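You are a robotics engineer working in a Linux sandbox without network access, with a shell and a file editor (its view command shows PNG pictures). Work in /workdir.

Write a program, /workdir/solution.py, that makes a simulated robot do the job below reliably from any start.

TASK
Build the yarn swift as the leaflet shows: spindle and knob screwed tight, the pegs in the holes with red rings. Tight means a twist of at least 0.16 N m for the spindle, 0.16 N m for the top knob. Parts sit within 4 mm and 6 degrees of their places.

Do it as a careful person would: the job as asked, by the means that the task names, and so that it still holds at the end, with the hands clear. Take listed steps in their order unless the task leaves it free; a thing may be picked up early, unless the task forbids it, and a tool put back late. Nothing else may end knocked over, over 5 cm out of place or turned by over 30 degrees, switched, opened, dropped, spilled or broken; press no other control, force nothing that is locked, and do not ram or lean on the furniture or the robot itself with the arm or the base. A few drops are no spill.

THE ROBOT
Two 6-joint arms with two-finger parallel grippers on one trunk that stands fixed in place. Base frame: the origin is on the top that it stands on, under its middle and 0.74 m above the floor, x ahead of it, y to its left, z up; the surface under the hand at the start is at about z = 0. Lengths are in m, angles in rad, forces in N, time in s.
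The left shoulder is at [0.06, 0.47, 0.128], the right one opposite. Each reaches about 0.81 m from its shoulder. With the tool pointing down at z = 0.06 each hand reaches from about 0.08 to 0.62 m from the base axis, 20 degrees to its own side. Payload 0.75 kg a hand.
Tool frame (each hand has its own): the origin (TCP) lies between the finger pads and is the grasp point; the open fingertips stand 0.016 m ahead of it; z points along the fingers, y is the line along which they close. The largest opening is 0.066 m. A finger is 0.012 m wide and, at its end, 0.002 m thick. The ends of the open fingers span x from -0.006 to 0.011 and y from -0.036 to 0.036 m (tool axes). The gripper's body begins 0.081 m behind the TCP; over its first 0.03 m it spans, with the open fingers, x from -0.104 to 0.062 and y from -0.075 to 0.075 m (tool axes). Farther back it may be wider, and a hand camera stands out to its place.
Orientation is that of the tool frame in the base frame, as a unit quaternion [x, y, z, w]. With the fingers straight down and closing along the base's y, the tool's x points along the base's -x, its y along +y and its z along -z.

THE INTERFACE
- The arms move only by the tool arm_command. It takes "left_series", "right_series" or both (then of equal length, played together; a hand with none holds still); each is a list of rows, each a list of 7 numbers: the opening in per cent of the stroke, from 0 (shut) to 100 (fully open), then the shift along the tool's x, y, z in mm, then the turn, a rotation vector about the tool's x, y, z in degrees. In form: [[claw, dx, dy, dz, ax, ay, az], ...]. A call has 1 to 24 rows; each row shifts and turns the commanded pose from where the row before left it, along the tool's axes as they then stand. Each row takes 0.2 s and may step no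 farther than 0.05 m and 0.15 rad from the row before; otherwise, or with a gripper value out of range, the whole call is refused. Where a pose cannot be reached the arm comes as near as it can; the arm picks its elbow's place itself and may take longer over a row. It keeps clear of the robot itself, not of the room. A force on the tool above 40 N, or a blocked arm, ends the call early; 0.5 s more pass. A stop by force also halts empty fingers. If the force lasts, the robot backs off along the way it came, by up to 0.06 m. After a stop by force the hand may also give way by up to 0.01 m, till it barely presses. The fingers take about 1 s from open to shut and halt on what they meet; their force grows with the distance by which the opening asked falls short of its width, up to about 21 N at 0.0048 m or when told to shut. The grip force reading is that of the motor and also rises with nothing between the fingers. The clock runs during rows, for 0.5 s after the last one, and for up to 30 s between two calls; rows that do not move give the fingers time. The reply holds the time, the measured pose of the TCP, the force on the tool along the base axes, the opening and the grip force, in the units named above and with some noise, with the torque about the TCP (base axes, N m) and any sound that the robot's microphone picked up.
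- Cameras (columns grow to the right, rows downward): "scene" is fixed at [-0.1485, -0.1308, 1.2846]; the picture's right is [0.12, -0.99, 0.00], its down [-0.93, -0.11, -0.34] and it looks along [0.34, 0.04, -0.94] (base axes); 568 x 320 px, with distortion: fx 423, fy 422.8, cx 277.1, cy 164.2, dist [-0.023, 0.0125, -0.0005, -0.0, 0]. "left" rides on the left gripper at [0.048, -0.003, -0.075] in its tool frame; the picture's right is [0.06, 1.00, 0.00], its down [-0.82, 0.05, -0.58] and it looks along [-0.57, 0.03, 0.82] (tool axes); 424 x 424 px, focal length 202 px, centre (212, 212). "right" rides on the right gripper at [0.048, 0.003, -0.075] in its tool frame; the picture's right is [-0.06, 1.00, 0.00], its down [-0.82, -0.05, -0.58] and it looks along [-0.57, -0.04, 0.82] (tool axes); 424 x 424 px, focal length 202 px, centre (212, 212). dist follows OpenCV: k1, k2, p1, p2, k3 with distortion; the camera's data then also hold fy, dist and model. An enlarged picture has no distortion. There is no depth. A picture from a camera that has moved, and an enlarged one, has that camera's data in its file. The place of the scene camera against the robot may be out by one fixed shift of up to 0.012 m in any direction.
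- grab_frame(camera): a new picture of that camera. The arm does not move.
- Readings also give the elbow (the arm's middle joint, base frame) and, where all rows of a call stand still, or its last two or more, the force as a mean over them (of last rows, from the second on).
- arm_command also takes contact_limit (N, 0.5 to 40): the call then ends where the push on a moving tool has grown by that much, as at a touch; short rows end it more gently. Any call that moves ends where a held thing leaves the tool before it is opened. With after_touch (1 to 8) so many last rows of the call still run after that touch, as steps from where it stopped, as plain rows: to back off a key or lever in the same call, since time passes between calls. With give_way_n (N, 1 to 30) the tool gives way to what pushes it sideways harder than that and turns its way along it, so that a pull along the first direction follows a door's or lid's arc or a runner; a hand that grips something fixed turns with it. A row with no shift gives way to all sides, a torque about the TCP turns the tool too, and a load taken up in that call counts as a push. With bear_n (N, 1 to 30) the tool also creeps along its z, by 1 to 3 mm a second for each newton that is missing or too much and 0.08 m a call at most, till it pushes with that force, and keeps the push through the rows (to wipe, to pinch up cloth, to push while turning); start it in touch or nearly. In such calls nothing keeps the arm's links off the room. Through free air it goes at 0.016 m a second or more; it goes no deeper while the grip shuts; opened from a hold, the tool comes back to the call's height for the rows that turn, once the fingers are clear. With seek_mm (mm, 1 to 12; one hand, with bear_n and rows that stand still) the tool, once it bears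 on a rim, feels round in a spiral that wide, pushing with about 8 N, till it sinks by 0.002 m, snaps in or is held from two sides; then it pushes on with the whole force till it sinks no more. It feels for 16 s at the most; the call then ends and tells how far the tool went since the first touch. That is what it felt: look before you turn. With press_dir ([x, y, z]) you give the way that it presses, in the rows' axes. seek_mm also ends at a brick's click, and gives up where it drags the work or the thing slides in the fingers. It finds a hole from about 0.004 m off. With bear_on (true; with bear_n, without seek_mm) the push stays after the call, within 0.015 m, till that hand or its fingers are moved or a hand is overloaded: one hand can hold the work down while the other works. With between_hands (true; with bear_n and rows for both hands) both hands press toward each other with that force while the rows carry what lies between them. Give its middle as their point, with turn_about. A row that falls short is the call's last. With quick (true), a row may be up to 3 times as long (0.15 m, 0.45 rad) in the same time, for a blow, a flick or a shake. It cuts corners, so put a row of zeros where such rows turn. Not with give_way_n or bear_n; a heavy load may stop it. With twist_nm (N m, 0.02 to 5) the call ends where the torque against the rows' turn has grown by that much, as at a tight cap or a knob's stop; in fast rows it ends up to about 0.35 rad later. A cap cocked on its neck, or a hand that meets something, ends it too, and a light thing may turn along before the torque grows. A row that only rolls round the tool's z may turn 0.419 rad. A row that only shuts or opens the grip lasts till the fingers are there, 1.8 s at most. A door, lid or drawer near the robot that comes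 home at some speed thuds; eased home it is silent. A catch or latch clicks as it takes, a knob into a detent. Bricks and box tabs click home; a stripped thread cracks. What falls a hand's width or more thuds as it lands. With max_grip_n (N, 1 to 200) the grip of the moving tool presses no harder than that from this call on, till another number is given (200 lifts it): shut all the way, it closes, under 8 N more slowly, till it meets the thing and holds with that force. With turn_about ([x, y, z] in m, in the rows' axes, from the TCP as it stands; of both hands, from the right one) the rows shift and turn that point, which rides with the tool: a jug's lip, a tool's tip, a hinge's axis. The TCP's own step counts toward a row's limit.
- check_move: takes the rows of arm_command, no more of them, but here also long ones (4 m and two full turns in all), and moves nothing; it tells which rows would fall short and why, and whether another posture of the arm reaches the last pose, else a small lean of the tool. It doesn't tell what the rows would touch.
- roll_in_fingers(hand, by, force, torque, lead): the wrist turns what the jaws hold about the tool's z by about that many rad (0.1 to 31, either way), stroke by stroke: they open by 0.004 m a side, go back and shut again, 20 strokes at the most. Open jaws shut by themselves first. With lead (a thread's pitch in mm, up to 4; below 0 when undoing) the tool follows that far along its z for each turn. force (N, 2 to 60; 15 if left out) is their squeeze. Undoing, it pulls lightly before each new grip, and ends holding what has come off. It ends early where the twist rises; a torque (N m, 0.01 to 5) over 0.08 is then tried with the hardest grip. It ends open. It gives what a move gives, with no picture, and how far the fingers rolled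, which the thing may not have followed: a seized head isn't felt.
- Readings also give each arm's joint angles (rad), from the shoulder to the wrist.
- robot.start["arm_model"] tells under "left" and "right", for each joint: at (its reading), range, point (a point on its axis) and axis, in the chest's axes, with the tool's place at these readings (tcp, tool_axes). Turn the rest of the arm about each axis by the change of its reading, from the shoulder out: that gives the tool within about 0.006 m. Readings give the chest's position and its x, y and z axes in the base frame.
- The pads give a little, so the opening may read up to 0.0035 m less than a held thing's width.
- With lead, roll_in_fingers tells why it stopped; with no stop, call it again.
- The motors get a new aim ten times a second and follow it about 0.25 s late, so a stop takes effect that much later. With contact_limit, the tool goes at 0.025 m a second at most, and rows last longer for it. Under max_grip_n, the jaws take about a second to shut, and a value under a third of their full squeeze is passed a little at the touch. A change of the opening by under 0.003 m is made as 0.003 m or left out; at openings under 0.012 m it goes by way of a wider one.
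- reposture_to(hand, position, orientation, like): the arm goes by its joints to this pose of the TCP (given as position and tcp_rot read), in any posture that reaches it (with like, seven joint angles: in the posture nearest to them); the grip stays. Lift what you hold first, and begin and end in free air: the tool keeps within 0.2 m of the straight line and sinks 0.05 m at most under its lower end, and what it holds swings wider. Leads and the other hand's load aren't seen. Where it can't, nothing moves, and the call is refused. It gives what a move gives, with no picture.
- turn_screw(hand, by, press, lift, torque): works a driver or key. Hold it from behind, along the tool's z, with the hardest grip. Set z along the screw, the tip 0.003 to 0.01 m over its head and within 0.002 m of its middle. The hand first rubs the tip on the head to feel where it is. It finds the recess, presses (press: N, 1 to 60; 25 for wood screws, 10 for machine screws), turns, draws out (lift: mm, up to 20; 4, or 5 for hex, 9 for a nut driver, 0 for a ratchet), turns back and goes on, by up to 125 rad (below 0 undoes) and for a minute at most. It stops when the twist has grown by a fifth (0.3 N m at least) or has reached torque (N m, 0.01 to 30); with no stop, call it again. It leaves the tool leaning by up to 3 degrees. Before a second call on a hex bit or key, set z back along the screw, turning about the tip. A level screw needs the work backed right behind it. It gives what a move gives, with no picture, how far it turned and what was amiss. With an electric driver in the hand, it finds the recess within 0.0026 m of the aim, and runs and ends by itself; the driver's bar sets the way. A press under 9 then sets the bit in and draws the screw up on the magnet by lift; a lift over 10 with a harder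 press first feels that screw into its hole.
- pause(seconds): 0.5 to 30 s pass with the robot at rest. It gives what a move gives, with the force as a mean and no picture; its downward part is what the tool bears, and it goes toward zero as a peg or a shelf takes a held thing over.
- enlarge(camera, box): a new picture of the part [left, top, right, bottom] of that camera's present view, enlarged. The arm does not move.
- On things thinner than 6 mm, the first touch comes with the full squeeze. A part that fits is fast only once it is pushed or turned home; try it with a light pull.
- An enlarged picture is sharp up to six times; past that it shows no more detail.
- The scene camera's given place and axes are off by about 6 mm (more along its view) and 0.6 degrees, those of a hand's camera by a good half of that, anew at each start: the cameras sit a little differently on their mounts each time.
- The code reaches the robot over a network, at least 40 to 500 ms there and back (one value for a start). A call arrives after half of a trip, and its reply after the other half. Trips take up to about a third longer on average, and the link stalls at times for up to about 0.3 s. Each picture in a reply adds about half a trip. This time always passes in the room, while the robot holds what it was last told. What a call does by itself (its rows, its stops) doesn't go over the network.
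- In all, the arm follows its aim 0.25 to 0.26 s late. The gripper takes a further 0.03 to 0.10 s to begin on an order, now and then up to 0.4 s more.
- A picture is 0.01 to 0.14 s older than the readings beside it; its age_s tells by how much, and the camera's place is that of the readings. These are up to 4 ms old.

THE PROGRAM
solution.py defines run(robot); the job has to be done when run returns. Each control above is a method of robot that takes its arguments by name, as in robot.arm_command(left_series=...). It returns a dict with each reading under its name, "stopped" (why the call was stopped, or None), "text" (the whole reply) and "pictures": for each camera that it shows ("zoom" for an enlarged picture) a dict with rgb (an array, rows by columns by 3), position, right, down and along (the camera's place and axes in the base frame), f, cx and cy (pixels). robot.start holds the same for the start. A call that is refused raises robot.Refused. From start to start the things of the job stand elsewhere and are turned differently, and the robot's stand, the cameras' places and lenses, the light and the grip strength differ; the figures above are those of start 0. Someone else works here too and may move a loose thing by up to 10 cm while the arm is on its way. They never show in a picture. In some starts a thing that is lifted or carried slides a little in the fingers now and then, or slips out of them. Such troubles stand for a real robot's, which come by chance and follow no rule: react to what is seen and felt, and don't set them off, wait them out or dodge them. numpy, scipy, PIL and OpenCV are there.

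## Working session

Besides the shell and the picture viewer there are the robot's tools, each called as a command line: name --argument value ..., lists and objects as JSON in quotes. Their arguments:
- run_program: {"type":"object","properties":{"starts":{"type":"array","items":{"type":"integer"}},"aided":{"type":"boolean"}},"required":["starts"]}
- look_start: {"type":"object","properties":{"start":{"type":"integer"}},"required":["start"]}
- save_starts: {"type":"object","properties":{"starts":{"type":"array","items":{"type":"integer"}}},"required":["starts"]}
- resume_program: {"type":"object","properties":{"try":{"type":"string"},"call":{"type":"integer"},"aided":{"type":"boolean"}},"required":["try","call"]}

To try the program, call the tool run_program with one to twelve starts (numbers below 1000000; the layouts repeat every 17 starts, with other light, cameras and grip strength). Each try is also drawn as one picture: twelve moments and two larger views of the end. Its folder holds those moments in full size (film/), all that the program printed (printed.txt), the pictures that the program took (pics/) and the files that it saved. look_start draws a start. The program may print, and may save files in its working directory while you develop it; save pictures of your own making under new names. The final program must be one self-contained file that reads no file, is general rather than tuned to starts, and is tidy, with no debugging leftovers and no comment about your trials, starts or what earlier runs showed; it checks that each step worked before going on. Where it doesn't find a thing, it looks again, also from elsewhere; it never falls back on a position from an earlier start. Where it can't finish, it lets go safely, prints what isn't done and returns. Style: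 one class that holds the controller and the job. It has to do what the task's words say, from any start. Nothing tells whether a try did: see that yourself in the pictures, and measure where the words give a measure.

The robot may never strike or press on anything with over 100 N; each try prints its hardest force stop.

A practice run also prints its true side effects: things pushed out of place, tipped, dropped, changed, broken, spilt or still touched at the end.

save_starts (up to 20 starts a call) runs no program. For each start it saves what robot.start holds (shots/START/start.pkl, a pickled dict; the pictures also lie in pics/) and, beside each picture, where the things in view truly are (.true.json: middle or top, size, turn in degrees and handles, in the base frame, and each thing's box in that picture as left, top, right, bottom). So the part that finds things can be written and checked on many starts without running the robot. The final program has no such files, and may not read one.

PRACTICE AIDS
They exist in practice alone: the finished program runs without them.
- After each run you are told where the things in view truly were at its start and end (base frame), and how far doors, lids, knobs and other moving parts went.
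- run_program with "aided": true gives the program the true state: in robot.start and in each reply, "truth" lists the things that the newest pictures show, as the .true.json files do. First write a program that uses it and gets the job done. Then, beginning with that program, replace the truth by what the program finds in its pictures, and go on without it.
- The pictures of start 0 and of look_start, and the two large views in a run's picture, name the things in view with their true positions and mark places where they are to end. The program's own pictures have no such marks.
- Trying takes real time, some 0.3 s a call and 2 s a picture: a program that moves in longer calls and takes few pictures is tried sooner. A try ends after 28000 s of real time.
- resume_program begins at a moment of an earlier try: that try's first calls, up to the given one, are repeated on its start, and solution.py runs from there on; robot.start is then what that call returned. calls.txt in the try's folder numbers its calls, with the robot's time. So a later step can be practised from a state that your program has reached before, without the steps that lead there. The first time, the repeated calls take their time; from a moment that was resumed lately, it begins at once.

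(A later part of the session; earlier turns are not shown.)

View /workdir/start0/pics/000_scene.png

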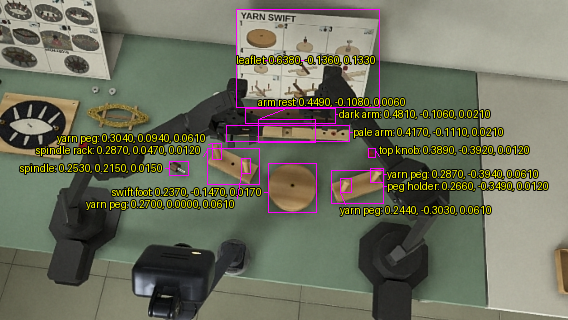

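```bash
cd /workdir; ls runs/020_start0 runs/019_start0 runs/017_start0; ls /tmp/*.py | head -50; sed -n 60,170p dev/base.py; tail -30 runs/020_start0/calls.txt | cut -c1-220
```

```text
runs/017_start0:
calls.txt
film
film.png
log.pkl
out.txt
pics
printed.txt
solution.py

runs/019_start0:
calls.txt
film
film.png
log.pkl
out.txt
pics
printed.txt
solution.py

runs/020_start0:
calls.txt
data.pkl
film
film.png
log.pkl
out.txt
pics
printed.txt
solution.py
/tmp/t1.py
/tmp/t2.py
/tmp/t3.py
/tmp/t4.py
/tmp/t5.py
/tmp/t6.py
/tmp/t7.py
/tmp/t8.py
        rows=s.rows(h,s.path(h,T,step))
        for i in range(0,len(rows),24):
            s.last=s.r.arm_command(**{h+'_series':rows[i:i+24]},**k)
            if s.last['stopped'] or 'out of reach' in s.last['text']:
                print('STOP',s.last['stopped'],extra(s.last)); s.cmd[h]=rpose(s.last,h); break
        return s.last
    def grip(s,h,c,**k):
        s.claw[h]=c; s.last=s.r.arm_command(**{h+'_series':[[c,0,0,0,0,0,0]]},**k); return s.last
    def still(s,h,n=1,**k):
        s.last=s.r.arm_command(**{h+'_series':[[s.claw[h],0,0,0,0,0,0]]*n},**k); return s.last
    def pic(s,c): return s.r.grab_frame(camera=c)['pictures'][c]
    def zoom(s,c,box): return s.r.enlarge(camera=c,box=[int(b) for b in box])['pictures']['zoom']

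def expo(v): v=np.array(v,float); return pose(Ro.from_rotvec(v[3:]).as_matrix(),v[:3])
OFF0={'left':np.array([-23.84,2.83,-7.87,6.65,-36.68,4.2])/1000,'right':np.array([-23.6,-1.35,2.97,9.32,38.79,6.99])/1000}
MNT0={'left':np.array([-1.51,-4.3,3.19,0.2,-0.37,-0.19])/1000,'right':np.array([4.3,-0.01,-2.17,-2.14,1.66,0.43])/1000}
class CBot(Bot):
    off=OFF0; mnt=MNT0
    def __init__(s,robot):
        super().__init__(robot); s.bias={h:np.zeros(6) for h in SIDE}
    def q(s,h): return ik(h,rpose(s.last,h))+s.off[h]
    def T(s,h): return fk(h,s.q(h))
    def go(s,h,T,step=0.04,**k):
        q=ik(h,T); assert q is not None,T
        return s.move(h,fk(h,q-s.off[h]+s.bias[h]),step,**k)
    def settle(s,h,T,n=2,back=0.008,axis=None):
        q=ik(h,T); U=T.copy(); U[:3,3]-=0.005*(np.array([0,0,-1.]) if axis is None else axis); sg=np.where(q-ik(h,U)>=-1e-4,1,-1); errs=[]
        for i in range(n):
            qc=q-s.off[h]+s.bias[h]
            rows=s.rows(h,[fk(h,qc-sg*0.02*a) for a in (1,1,0.6,0.25,0,0)])
            s.last=s.r.arm_command(**{h+'_series':rows}); e=q-s.q(h); errs.append((s.T(h)[:3,3]-T[:3,3])*1000)
            if i<n-1: s.bias[h]=s.bias[h]+e
        return errs
    def cam(s,h,p):
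        C=pose(np.array([p['right'],p['down'],p['along']]).T,p['position']); Tr=rpose(s.last,h)
        return s.T(h)@np.linalg.inv(Tr)@C@expo(s.mnt[h])
    def look(s,h,X,rad):
        p=s.r.start['pictures'][h]; C=pose(np.array([p['right'],p['down'],p['along']]).T,p['position'])
        C=s.T(h)@np.linalg.inv(rpose(s.r.start,h))@C@expo(s.mnt[h]); y=np.linalg.inv(C)@np.r_[X,1]
        u=y[:2]/y[2]*202.2+212; w=max(rad/y[2]*202.2,35); u=np.clip(u,w,424-w)
        return s.zoom(h,[u[0]-w,u[1]-w,u[0]+w,u[1]+w])
def aim(X,dist,yaw,tilt):
    """tool pose whose camera looks at X, a little above the picture's middle"""
    T=down([0,0,0],yaw,tilt); a=np.radians(12); T[:3,3]=np.array(X)-T[:3,:3]@(np.array([0.048,0,-0.075])+dist*np.array([-np.sin(a),0,np.cos(a)])); return T

def extra(r): return [x for x in r['text'].split('\n') if not x.startswith(('left_','right_','chest','t:')) and 'allow' not in x]
def mine(X):
    X=np.array(X,float); return rz(-0.022)@(X-[0.06,0,0])+[0.06,0,0]

DEAD=np.array([7,10,6,6,5,6])*1e-3
def servo(s,h,T,tol=0.0004,tip=(0,0,0),axis=None,n=14,out=None):
    q=ik(h,T); axis=T[:3,2] if axis is None else axis; tip=np.r_[tip,1]; push=np.zeros(6); sg0=np.zeros(6); hist=[]
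    for i in range(n):
        M=s.T(h); d=(T@tip-M@tip)[:3]; lat=d-axis*(d@axis); ang=Ro.from_matrix(M[:3,:3].T@T[:3,:3]).magnitude(); hist.append(round(np.linalg.norm(lat)*1000,1))
        done=np.linalg.norm(lat)<tol and abs(d@axis)<0.0015 and ang<0.02
        qm=s.q(h); e=q-qm
        if not done and ang<0.02 and abs(d@axis)<0.0015:
            J=np.array([((fk(h,qm+1e-4*u)-fk(h,qm))@tip)[:3]/1e-4 for u in np.eye(6)]).T
            best=None
            for js in [(0,),(1,),(2,),(4,),(3,),(0,1),(0,2),(0,4),(3,4),(3,1),(3,2),(0,1,2)]:
                js=list(js); W=np.eye(3)-0.75*np.outer(axis,axis); x=np.linalg.lstsq(W@J[:,js],W@d,rcond=None)[0]
                cost=np.linalg.norm(W@(d-J[:,js]@x))+0.00012*len(js)+0.03*np.abs(x-e[js]).sum()
                if best is None or cost<best[0]: best=(cost,js,x)
            e=np.zeros(6); e[best[1]]=best[2]
        sg=np.where(np.abs(e)>0.0007,np.sign(e),0)*(not done)
        push=np.where(sg==sg0,push+0.0015,0.65*DEAD); sg0=sg
        s.last=s.r.arm_command(**{h+'_series':s.rows(h,[fk(h,qm+e*(sg!=0)+sg*push-s.off[h]+s.bias[h])])})
        if done: break
    if out: print('servo',hist,((s.T(h)@tip-T@tip)[:3]*1000).round(1),file=out)
CBot.servo=servo

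def cmd_from_log(d,n):
    L=load(d); cmd={h:rpose(L[0][2],h) for h in SIDE}; claw={h:100 for h in SIDE}
    for e in L[1:n+1]:
        if e[0]=='arm_command':
            for h in SIDE:
                for r in e[1].get(h+'_series',[]):
                    cmd[h]=cmd[h]@expo(np.r_[np.array(r[1:4])/1000,np.radians(r[4:])]); claw[h]=r[0]
    return cmd,claw,L[0][2]

def tr(x,y,z): return pose(np.eye(3),[x,y,z])
def land(s,h,T,tol=0.0005,tip=(0,0,0),axis=(0,0,-1.),n=6,up=0.015,m=0.032,out=None):
    axis=np.array(axis); tip=np.r_[tip,1]; q=ik(h,T); d=ik(h,tr(*(-axis*up))@T)-q; d=np.where(np.abs(d)<m,np.where(d>1e-4,m,-m),d); hist=[]
    for i in range(n):
        qc=q-s.off[h]+s.bias[h]
        s.last=s.r.arm_command(**{h+'_series':s.rows(h,[fk(h,qc+d*a) for a in (1,1,.7,.45,.25,.1,0)])})
        e=((s.T(h)-T)@tip)[:3]; lat=np.linalg.norm(e-axis*(e@axis)); hist.append((round(float(lat*1000),1),round(float(e@axis*1000),1)))
        if lat<tol and abs(e@axis)<0.0015: break
        s.bias[h]=s.bias[h]+(q-s.q(h))*(1 if i==0 else 0.7)
    if out: print('land',hist,(e*1000).round(1),file=out)
CBot.land=land
def resync(s,h): s.cmd[h]=fk(h,ik(h,rpose(s.last,h))+s.bias[h])
CBot.resync=resync
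def absolute(s,h,T):
    P=fk(h,ik(h,T)-s.off[h]); s.last=s.r.reposture_to(hand=h,position=P[:3,3].tolist(),orientation=Ro.from_matrix(P[:3,:3]).as_quat().tolist()); s.cmd[h]=P; s.bias[h]=np.zeros(6)
CBot.absolute=absolute
def resumed(robot,d=None,n=0):
    st0=load('/workdir/runs/009_start0')[0][2]
    class R0:
        start=st0; Refused=robot.Refused
        def __getattr__(s,n): return getattr(robot,n)
    b=CBot(R0())
    if d: b.cmd,b.claw,_=cmd_from_log(d,n)
    b.last=b.r.pause(seconds=0.5)
    if not d:
        for h in SIDE: b.resync(h); b.claw[h]=0 if b.last[h+'_gripper_force']>3 else b.last[h+'_finger_gap']/0.00066
    out=open('out.txt','w',1); np.set_printoptions(precision=2,suppress=True,linewidth=200)
    def st(tag,h): print(tag,'t',b.last['t'],(b.T(h)[:3,3]*1000).round(1),'q7',b.q(h)[5].round(2),b.last[h+'_finger_gap'],b.last[h+'_gripper_force'],b.last[h+'_force'],b.last[h+'_ft_torque'],[x[:150] for x in extra(b.last)],file=out)
    return b,out,st
56 113.1 s arm_command
57 113.5 s enlarge
58 119.5 s arm_command
59 120.9 s arm_command
60 125.5 s arm_command
61 125.9 s enlarge
62 126.5 s enlarge
63 130.3 s arm_command
64 130.7 s enlarge
65 131.3 s enlarge
66 134.1 s arm_command
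67 134.5 s enlarge
68 135.2 s enlarge
69 137.9 s arm_command
70 138.3 s enlarge
71 138.9 s enlarge
72 140.9 s arm_command
73 141.3 s enlarge
74 141.9 s enlarge
75 146.8 s arm_command
76 147.1 s enlarge
77 147.8 s enlarge
78 151.2 s arm_command
79 151.6 s enlarge
80 154.8 s arm_command
81 155.2 s enlarge
82 158.0 s arm_command
83 158.4 s enlarge
84 161.2 s arm_command
85 161.6 s enlarge
```

```bash
cd /workdir; for r in 015 016 017 018; do d=$(ls -d runs/${r}_*); echo "== $d"; cat $d/solution.py | cut -c1-260; tail -22 $d/out.txt | cut -c1-230; done | head -170
```

```text
== runs/015_start0
import sys; sys.path.insert(0,'/workdir/dev')
from base import *
def run(robot):
    b,out,st=resumed(robot)
    F=np.array([0.2320,-0.1506,0.034]); h='right'
    def see(): b.look('left',F+[0,0,0.0],0.09)
    b.grip(h,70); b.move(h,tr(0,0,0.05)@b.cmd[h])
    def at(q7,z):
        T=down([F[0],F[1],z],0); q=ik(h,T); q[5]=q7; return fk(h,q)
    b.absolute(h,at(b.q(h)[5],0.13)); st('abs',h)
    def roll(a,n,dz=0,**k):
        b.last=b.r.arm_command(right_series=[[b.claw[h],0,0,dz*1000/n,0,0,float(np.degrees(a/n))]]*n,**k); b.cmd[h]=b.cmd[h]@pose(rz(a),[0,0,dz])
    roll(-1.55-b.q(h)[5],14)
    b.land(h,at(-1.55,0.085),out=out); b.go(h,at(-1.55,0.062),0.005); st('down',h)
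    def inch(a,n):
        for i in range(n):
            b.last=b.r.arm_command(right_series=[[b.claw[h],0,0,0,0,0,a/2]]*2); print('%.1f %.2f %.0f %.1f %.1f'%(np.degrees(b.q(h)[5]),b.last['right_ft_torque'][2],b.last['right_force'][2],b.last['right_finger_gap']*1000,b.T(h)[2,3]*1000),*extra(b.last),file=
        print(file=out)
    inch(3,5); inch(-3,5)
    b.grip(h,0); st('grip',h); roll(0,2,0.006); st('press',h); see()
    inch(3,20); see(); inch(10,14); see(); inch(-3,20); see()
abs t 362.4 [ 231.  -155.7  116.8] q7 0.55 0.0462 0.1 [0.9, -0.6, -2.5] [0.0, 0.03, 0.05] []
land [(3.7, 2.1), (0.8, -0.9), (0.8, 0.4), (1.2, -0.2), (0.7, 0.0), (0.8, -0.4)] [-0.3 -0.8  0.4]
down t 381.9 [ 231.2 -150.8   62.2] q7 -1.55 0.0462 0.2 [0.4, 0.1, 0.7] [-0.03, 0.01, 0.03] []
-85.9 0.04 0 46.2 58.9 | -83.1 0.05 -0 46.2 58.8 | -79.9 0.05 1 46.2 58.7 | -76.9 0.02 0 46.2 58.4 | -73.9 0.06 -1 46.2 58.4 | 
-76.3 -0.01 0 46.2 58.4 | -79.6 0.00 -1 46.2 58.4 | -81.9 -0.07 1 46.2 58.3 | -85.4 -0.03 -0 46.2 58.3 | -88.6 -0.04 -0 46.2 58.1 | 
grip t 396.5 [ 229.9 -150.5   58.1] q7 -1.55 0.0282 21.1 [-0.6, -1.7, 2.7] [-0.04, -0.05, -0.05] []
press t 397.8 [ 229.9 -150.4   58. ] q7 -1.55 0.0282 21.6 [-2.4, -4.2, 14.3] [-0.24, 0.06, -0.02] []
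-85.8 0.01 10 28.2 58.0 | -83.0 0.04 10 28.2 57.9 | -79.7 0.02 12 28.2 58.1 | -77.2 0.08 11 28.2 58.1 | -74.2 0.07 12 28.2 58.1 | -71.1 0.08 10 28.2 58.1 | -68.3 0.05 8 28.2 58.1 | -65.4 0.08 9 28.2 57.7 | -61.9 0.08 9 28.2 57.7 |
-19.2 0.10 7 28.2 57.6 | -9.6 0.12 6 28.2 57.5 | 0.7 0.05 5 28.2 57.4 | 10.5 0.03 9 28.2 57.3 | 20.6 0.08 9 28.2 57.5 | 30.9 0.07 5 28.2 57.5 | 40.9 0.11 8 28.2 57.2 | 50.9 0.10 6 28.2 57.2 | 61.2 0.06 6 28.2 57.4 | 70.6 0.10 10 2
108.6 -0.09 9 28.2 57.1 | 105.8 -0.11 9 28.2 57.2 | 103.1 -0.07 6 28.2 57.2 | 99.8 -0.07 6 28.2 57.2 | 97.0 -0.03 4 28.2 57.2 | 94.0 -0.06 7 28.2 57.2 | 91.0 -0.08 5 28.2 57.2 | 87.9 -0.06 7 28.2 57.1 | 84.8 -0.04 10 28.2 57.1 | 8
== runs/016_start0
import sys; sys.path.insert(0,'/workdir/dev')
from base import *
def run(robot):
    b,out,st=resumed(robot)
    F=np.array([0.2310,-0.1510,0.034]); h='right'
    def see(): b.look('left',F+[0,0,0.0],0.09)
    b.grip(h,70); b.move(h,tr(0,0,0.05)@b.cmd[h])
    def at(q7,z):
        T=down([F[0],F[1],z],0); q=ik(h,T); q[5]=q7; return fk(h,q)
    b.absolute(h,at(b.q(h)[5],0.13)); st('abs',h)
    def roll(a,n,dz=0,**k):
        b.last=b.r.arm_command(right_series=[[b.claw[h],0,0,dz*1000/n,0,0,float(np.degrees(a/n))]]*n,**k); b.cmd[h]=b.cmd[h]@pose(rz(a),[0,0,dz])
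    q0=np.radians(52-210); roll(q0-b.q(h)[5],14)
    b.land(h,at(q0,0.085),tol=0.001,out=out); b.go(h,at(q0,0.063),0.005); st('down',h)
    def inch(a,n):
        for i in range(n):
            b.last=b.r.arm_command(right_series=[[b.claw[h],0,0,0,0,0,a/2]]*2); print('%.1f %.2f %.0f %.1f %.1f'%(np.degrees(b.q(h)[5]),b.last['right_ft_torque'][2],b.last['right_force'][2],b.last['right_finger_gap']*1000,b.T(h)[2,3]*1000),*extra(b.last),file=
        print(file=out)
    b.grip(h,0); st('grip',h); roll(0,2,0.006); st('press',h); see()
    inch(10,30); see(); st('end',h)
abs t 476.6 [ 228.6 -154.9  116.2] q7 0.9 0.0462 0.2 [-0.5, 1.0, -2.1] [0.06, -0.04, -0.04] []
land [(2.2, 2.0), (1.3, 0.3), (1.7, -0.1), (1.4, -1.1), (0.6, 1.5), (0.9, -0.4)] [0.1 0.9 0.4]
down t 496.1 [ 229.9 -151.1   64.2] q7 -2.76 0.0462 0.1 [1.0, -0.2, 1.2] [-0.06, -0.01, 0.0] []
grip t 497.6 [ 230.4 -151.6   63.4] q7 -2.76 0.0282 21.1 [0.6, 0.6, 5.4] [-0.05, 0.06, 0.02] []
press t 498.9 [ 230.5 -151.4   62.9] q7 -2.75 0.0282 21.1 [-1.8, -6.3, 15.6] [-0.18, 0.11, 0.04] []
-148.4 0.10 16 28.2 62.1 | -138.5 0.10 10 28.2 62.0 | -128.4 0.08 11 28.2 62.0 | -118.6 0.05 11 28.2 61.9 | -108.3 0.02 11 28.2 61.9 | -98.6 0.07 12 28.2 61.6 | -88.6 0.09 12 28.2 61.6 | -78.3 0.07 8 28.2 61.5 | -68.2 0.01 8 28.2 
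end t 539.5 [ 225.1 -142.5   58.7] q7 2.47 0.0 16.5 [3.6, 3.7, 3.3] [-0.18, 0.07, 0.11] []
== runs/017_start0
import sys; sys.path.insert(0,'/workdir/dev')
from base import *
import re
def run(robot):
    b=Bot(robot); out=open('out.txt','w',1); np.set_printoptions(precision=3,suppress=True,linewidth=200)
    h='right'; b.move('left',down([0.3,0.4,0.28],0))
    def probe(tag,A,B,full=False):
        c=b.cmd[h]; Ts=[A]+[pose(A[:3,:3],A[:3,3]+(B-A[:3,3])*t) for t in np.arange(1,24)/23]
        rows=b.rows(h,Ts); b.cmd[h]=c
        r=robot.check_move(right_series=rows); t=[x for x in r['text'].split('\n')]
        if full: print({k:v for k,v in r.items() if k!='text'},r['text'],file=out)
        m=re.search(r'[Rr]ows? (\d+)',r['text']); 
        print(tag,Ts[int(m.group(1))-1][:3,3] if m else None,r['text'][:160].replace('\n',' / '),file=out)
    P=np.array
    probe('box to post z.05',down([0.23,0,0.05],180-25),P([0.0,0,0.05]),True)
    for z in (0.02,0.12,0.25,0.35):
        probe('cam to post from front z%g'%z,down([0.23,0,z],0),P([0.0,0,z]))
        probe('box to post from right z%g'%z,down([0.0,-0.25,z],90),P([0.0,-0.02,z]))
        probe('rail to post from right z%g'%z,down([0.0,-0.25,z],0),P([0.0,-0.02,z]))
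    for z in (0.02,0.12):
        probe('cam to own base z%g'%z,down([0.33,-0.47,z],0),P([0.1,-0.47,z]))
        probe('rail to own base z%g'%z,down([0.33,-0.47,z],90),P([0.1,-0.47,z]))
    probe('table',down([0.3,-0.2,0.03],0),P([0.3,-0.2,-0.016]))
    b.move('left',down([0.28,0.05,0.25],0))
    probe('rail to rail',down([0.28,-0.25,0.25],0),P([0.28,-0.02,0.25]))
    b.move(h,down([0.3,-0.3,0.25],0))
    b.move('left',down([0.28,0.0,0.25],-90,80))
    probe('tip to tip',down([0.28,-0.1,0.25],90,80),P([0.28,0.015,0.25]))
    probe('tip to tip crossed',down([0.28,-0.1,0.25],90,80)@pose(rz(1.57),[0,0,0]),P([0.28,0.038,0.25]))
    b.move('left',down([0.3,0.4,0.28],0))
    b.move(h,down([0.3,-0.2,0.25],140,30)); b.pic(h)
    b.move('left',down([0.33,0.2,0.25],-120,40)); b.move(h,down([0.3,-0.3,0.1],0)@tr(0,0,-0.1)); b.pic('left')
{'stopped': None, 'right hand would fall short': "row 8, 9, 10, 11, 12, 13, 14, 15, 16, 17, 18, 19, 20, 21, 22, 23, 24 (row 8: the arm would meet the robot's body; short by 0.011 m and 0.0 rad; no clear posture reaches the last po
box to post z.05 [0.16 0.   0.05] right hand would fall short: row 8, 9, 10, 11, 12, 13, 14, 15, 16, 17, 18, 19, 20, 21, 22, 23, 24 (row 8: the arm would meet the robot's body; short by 0.011 m 
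cam to post from front z0.02 [0.16 0.   0.02] right hand would fall short: row 8, 9, 10, 11, 12, 13, 14, 15, 16, 17, 18, 19, 20, 21, 22, 23, 24 (row 8: the arm would meet the robot's body; short by 0.009 m 
box to post from right z0.02 [ 0.   -0.25  0.02] right hand would fall short: row 1, 2, 3, 4, 5, 6, 7, 8, 9, 10, 11, 12, 13, 14, 15, 16, 17, 18, 19, 20, 21, 22, 23, 24 (row 1: the arm would meet the robot's bo
rail to post from right z0.02 [ 0.   -0.25  0.02] right hand would fall short: row 1, 2, 3, 4, 5, 6, 7, 8, 9, 10, 11, 12, 13, 14, 15, 16, 17, 18, 19, 20, 21, 22, 23, 24 (row 1: the arm would meet the robot's bo
cam to post from front z0.12 [0.16 0.   0.12] right hand would fall short: row 8, 9, 10, 11, 12, 13, 14, 15, 16, 17, 18, 19, 20, 21, 22, 23, 24 (row 8: the arm would meet the robot's body; short by 0.011 m 
box to post from right z0.12 [ 0.   -0.25  0.12] right hand would fall short: row 1, 2, 3, 4, 5, 6, 7, 8, 9, 10, 11, 12, 13, 14, 15, 16, 17, 18, 19, 20, 21, 22, 23, 24 (row 1: the arm would meet the robot's bo
rail to post from right z0.12 [ 0.   -0.25  0.12] right hand would fall short: row 1, 2, 3, 4, 5, 6, 7, 8, 9, 10, 11, 12, 13, 14, 15, 16, 17, 18, 19, 20, 21, 22, 23, 24 (row 1: the arm would meet the robot's bo
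cam to post from front z0.25 [0.16 0.   0.25] right hand would fall short: row 8, 9, 10, 11, 12, 13, 14, 15, 16, 17, 18, 19, 20, 21, 22, 23, 24 (row 8: the arm would meet the robot's body; short by 0.013 m 
box to post from right z0.25 [ 0.   -0.25  0.25] right hand would fall short: row 1, 2, 3, 4, 5, 6, 7, 8, 9, 10, 11, 12, 13, 14, 15, 16, 17, 18, 19, 20, 21, 22, 23, 24 (row 1: the arm would meet the robot's bo
rail to post from right z0.25 [ 0.   -0.25  0.25] right hand would fall short: row 1, 2, 3, 4, 5, 6, 7, 8, 9, 10, 11, 12, 13, 14, 15, 16, 17, 18, 19, 20, 21, 22, 23, 24 (row 1: the arm would meet the robot's bo
cam to post from front z0.35 [0.23 0.   0.35] right hand would fall short: row 1, 2, 3, 4, 5, 6, 7, 8, 9, 10, 11, 12, 13, 14, 15, 16, 17, 18, 19, 20, 21, 22, 23, 24 (row 1: joint 5 at its end (1 is at the s
box to post from right z0.35 [ 0.   -0.25  0.35] right hand would fall short: row 1, 2, 3, 4, 5, 6, 7, 8, 9, 10, 11, 12, 13, 14, 15, 16, 17, 18, 19, 20, 21, 22, 23, 24 (row 1: the arm would meet the robot's bo
rail to post from right z0.35 [ 0.   -0.25  0.35] right hand would fall short: row 1, 2, 3, 4, 5, 6, 7, 8, 9, 10, 11, 12, 13, 14, 15, 16, 17, 18, 19, 20, 21, 22, 23, 24 (row 1: the arm would meet the robot's bo
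cam to own base z0.02 [ 0.19 -0.47  0.02] right hand would fall short: row 15, 16, 17, 18, 19, 20, 21, 22, 23, 24 (row 15: the arm would meet the robot's body; short by 0.006 m and 0.0 rad; no clear pos
rail to own base z0.02 [ 0.22 -0.47  0.02] right hand would fall short: row 12, 13, 14, 15, 16, 17, 18, 19, 20, 21, 22, 23, 24 (row 12: the arm would meet the robot's body; short by 0.009 m and 0.0 rad; 
cam to own base z0.12 [ 0.12 -0.47  0.12] right hand would fall short: row 22, 23, 24 (row 22: the arm would meet the robot's body; short by 0.007 m and 0.0 rad; no clear posture reaches the last pose f
rail to own base z0.12 [ 0.15 -0.47  0.12] right hand would fall short: row 19, 20, 21, 22, 23, 24 (row 19: the arm would meet the robot's body; short by 0.008 m and 0.0 rad; no clear posture reaches the
table None every row is in reach
rail to rail [ 0.28 -0.02  0.25] right hand would fall short: row 24 (row 24: the arm would meet the other arm; short by 0.006 m and 0.0 rad; no clear posture reaches the last pose from here; i
tip to tip None every row is in reach
tip to tip crossed None every row is in reach
== runs/018_start1
import sys; sys.path.insert(0,'/workdir/dev')
from base import *
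import re
def run(robot):
    b=Bot(robot); out=open('out.txt','w',1); np.set_printoptions(precision=3,suppress=True,linewidth=200)
    h='right'; b.move('left',down([0.3,0.4,0.28],0))
    def probe(tag,A,B):
        c=b.cmd[h]; Ts=[A]+[pose(A[:3,:3],A[:3,3]+(B-A[:3,3])*t) for t in np.arange(1,24)/23]
        rows=b.rows(h,Ts); b.cmd[h]=c
        try: r=robot.check_move(right_series=rows)
        except robot.Refused as e: print(tag,'refused',e,file=out); return
        m=re.search(r'\(row (\d+): ([^;]*); short by ([\d.]+)',r['text'])
        if m: 
            T=Ts[int(m.group(1))-1]; d=(B-A[:3,3]); d/=np.linalg.norm(d); p=T[:3,3]-d*float(m.group(3))
            print(tag,'row',m.group(1),p,'wrist',p-T[:3,2]*0.2,m.group(2)[-22:],file=out)
        else: print(tag,r['text'][:60],file=out)
    P=np.array
    for y in (0.05,-0.05,-0.1,-0.15,-0.2,-0.25,-0.3,-0.35): probe('down y%g'%y,down([0.25,y,0.015],40),P([0.0,y,0.015]))
    for t in (15,30,45,60): probe('tilt %g toward -x'%t,down([0.25,-0.085,0.012],180,t),P([0.02,-0.085,0.012]))
    for t in (30,45): probe('tilt -%g toward -x'%t,down([0.25,-0.085,0.012],0,-t),P([0.02,-0.085,0.012]))
    for t in (30,45,60): probe('tilt %g toward +x'%t,down([0.4,-0.1,0.07],0,t),P([0.15,-0.1,0.07]))
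    for y in (-0.1,-0.2): probe('high y%g'%y,down([0.25,y,0.25],40),P([0.0,y,0.25]))
    for x in (0.2,0.25,0.3): probe('tool to +y, x%g'%x,down([x,-0.1,0.1],90,60),P([x,0.25,0.1]))
    for y in (-0.4,-0.55,-0.6): probe('base y%g'%y,down([0.3,y,0.015],0),P([0.07,y,0.015]))
down y-0.15 row 12 [ 0.136 -0.15   0.015] wrist [ 0.136 -0.15   0.215]  meet the robot's body
down y-0.2 row 13 [ 0.124 -0.2    0.015] wrist [ 0.124 -0.2    0.215]  meet the robot's body
down y-0.25 row 15 [ 0.111 -0.25   0.015] wrist [ 0.111 -0.25   0.215]  meet the robot's body
down y-0.3 row 16 [ 0.099 -0.3    0.015] wrist [ 0.099 -0.3    0.215]  meet the robot's body
down y-0.35 row 12 [ 0.144 -0.35   0.015] wrist [ 0.144 -0.35   0.215]  meet the robot's body
tilt 15 toward -x row 17 [ 0.099 -0.085  0.012] wrist [ 0.151 -0.085  0.205]  meet the robot's body
tilt 30 toward -x row 22 [ 0.051 -0.085  0.012] wrist [ 0.151 -0.085  0.185]  meet the robot's body
tilt 45 toward -x row 1 [ 0.336 -0.085  0.012] wrist [ 0.477 -0.085  0.153] (1 is at the shoulder)
tilt 60 toward -x row 1 [ 0.335 -0.085  0.012] wrist [ 0.508 -0.085  0.112] (1 is at the shoulder)
tilt -30 toward -x row 22 [ 0.051 -0.085  0.012] wrist [ 0.151 -0.085  0.185]  meet the robot's body
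tilt -45 toward -x row 23 [ 0.041 -0.085  0.012] wrist [ 0.182 -0.085  0.153]  meet the robot's body
tilt 30 toward +x row 16 [ 0.246 -0.1    0.07 ] wrist [ 0.146 -0.1    0.243]  meet the robot's body
tilt 45 toward +x row 12 [ 0.288 -0.1    0.07 ] wrist [ 0.147 -0.1    0.211]  meet the robot's body
tilt 60 toward +x row 9 [ 0.319 -0.1    0.07 ] wrist [ 0.146 -0.1    0.17 ]  meet the robot's body
high y-0.1 row 11 [ 0.149 -0.1    0.25 ] wrist [ 0.149 -0.1    0.45 ]  meet the robot's body
high y-0.2 row 13 [ 0.127 -0.2    0.25 ] wrist [ 0.127 -0.2    0.45 ]  meet the robot's body
tool to +y, x0.2 every row is in reach
tool to +y, x0.25 every row is in reach
tool to +y, x0.3 every row is in reach
base y-0.4 row 12 [ 0.195 -0.4    0.015] wrist [ 0.195 -0.4    0.215]  meet the robot's body
base y-0.55 row 12 [ 0.198 -0.55   0.015] wrist [ 0.198 -0.55   0.215]  meet the robot's body
base y-0.6 row 14 [ 0.182 -0.6    0.015] wrist [ 0.182 -0.6    0.215]  meet the robot's body
```

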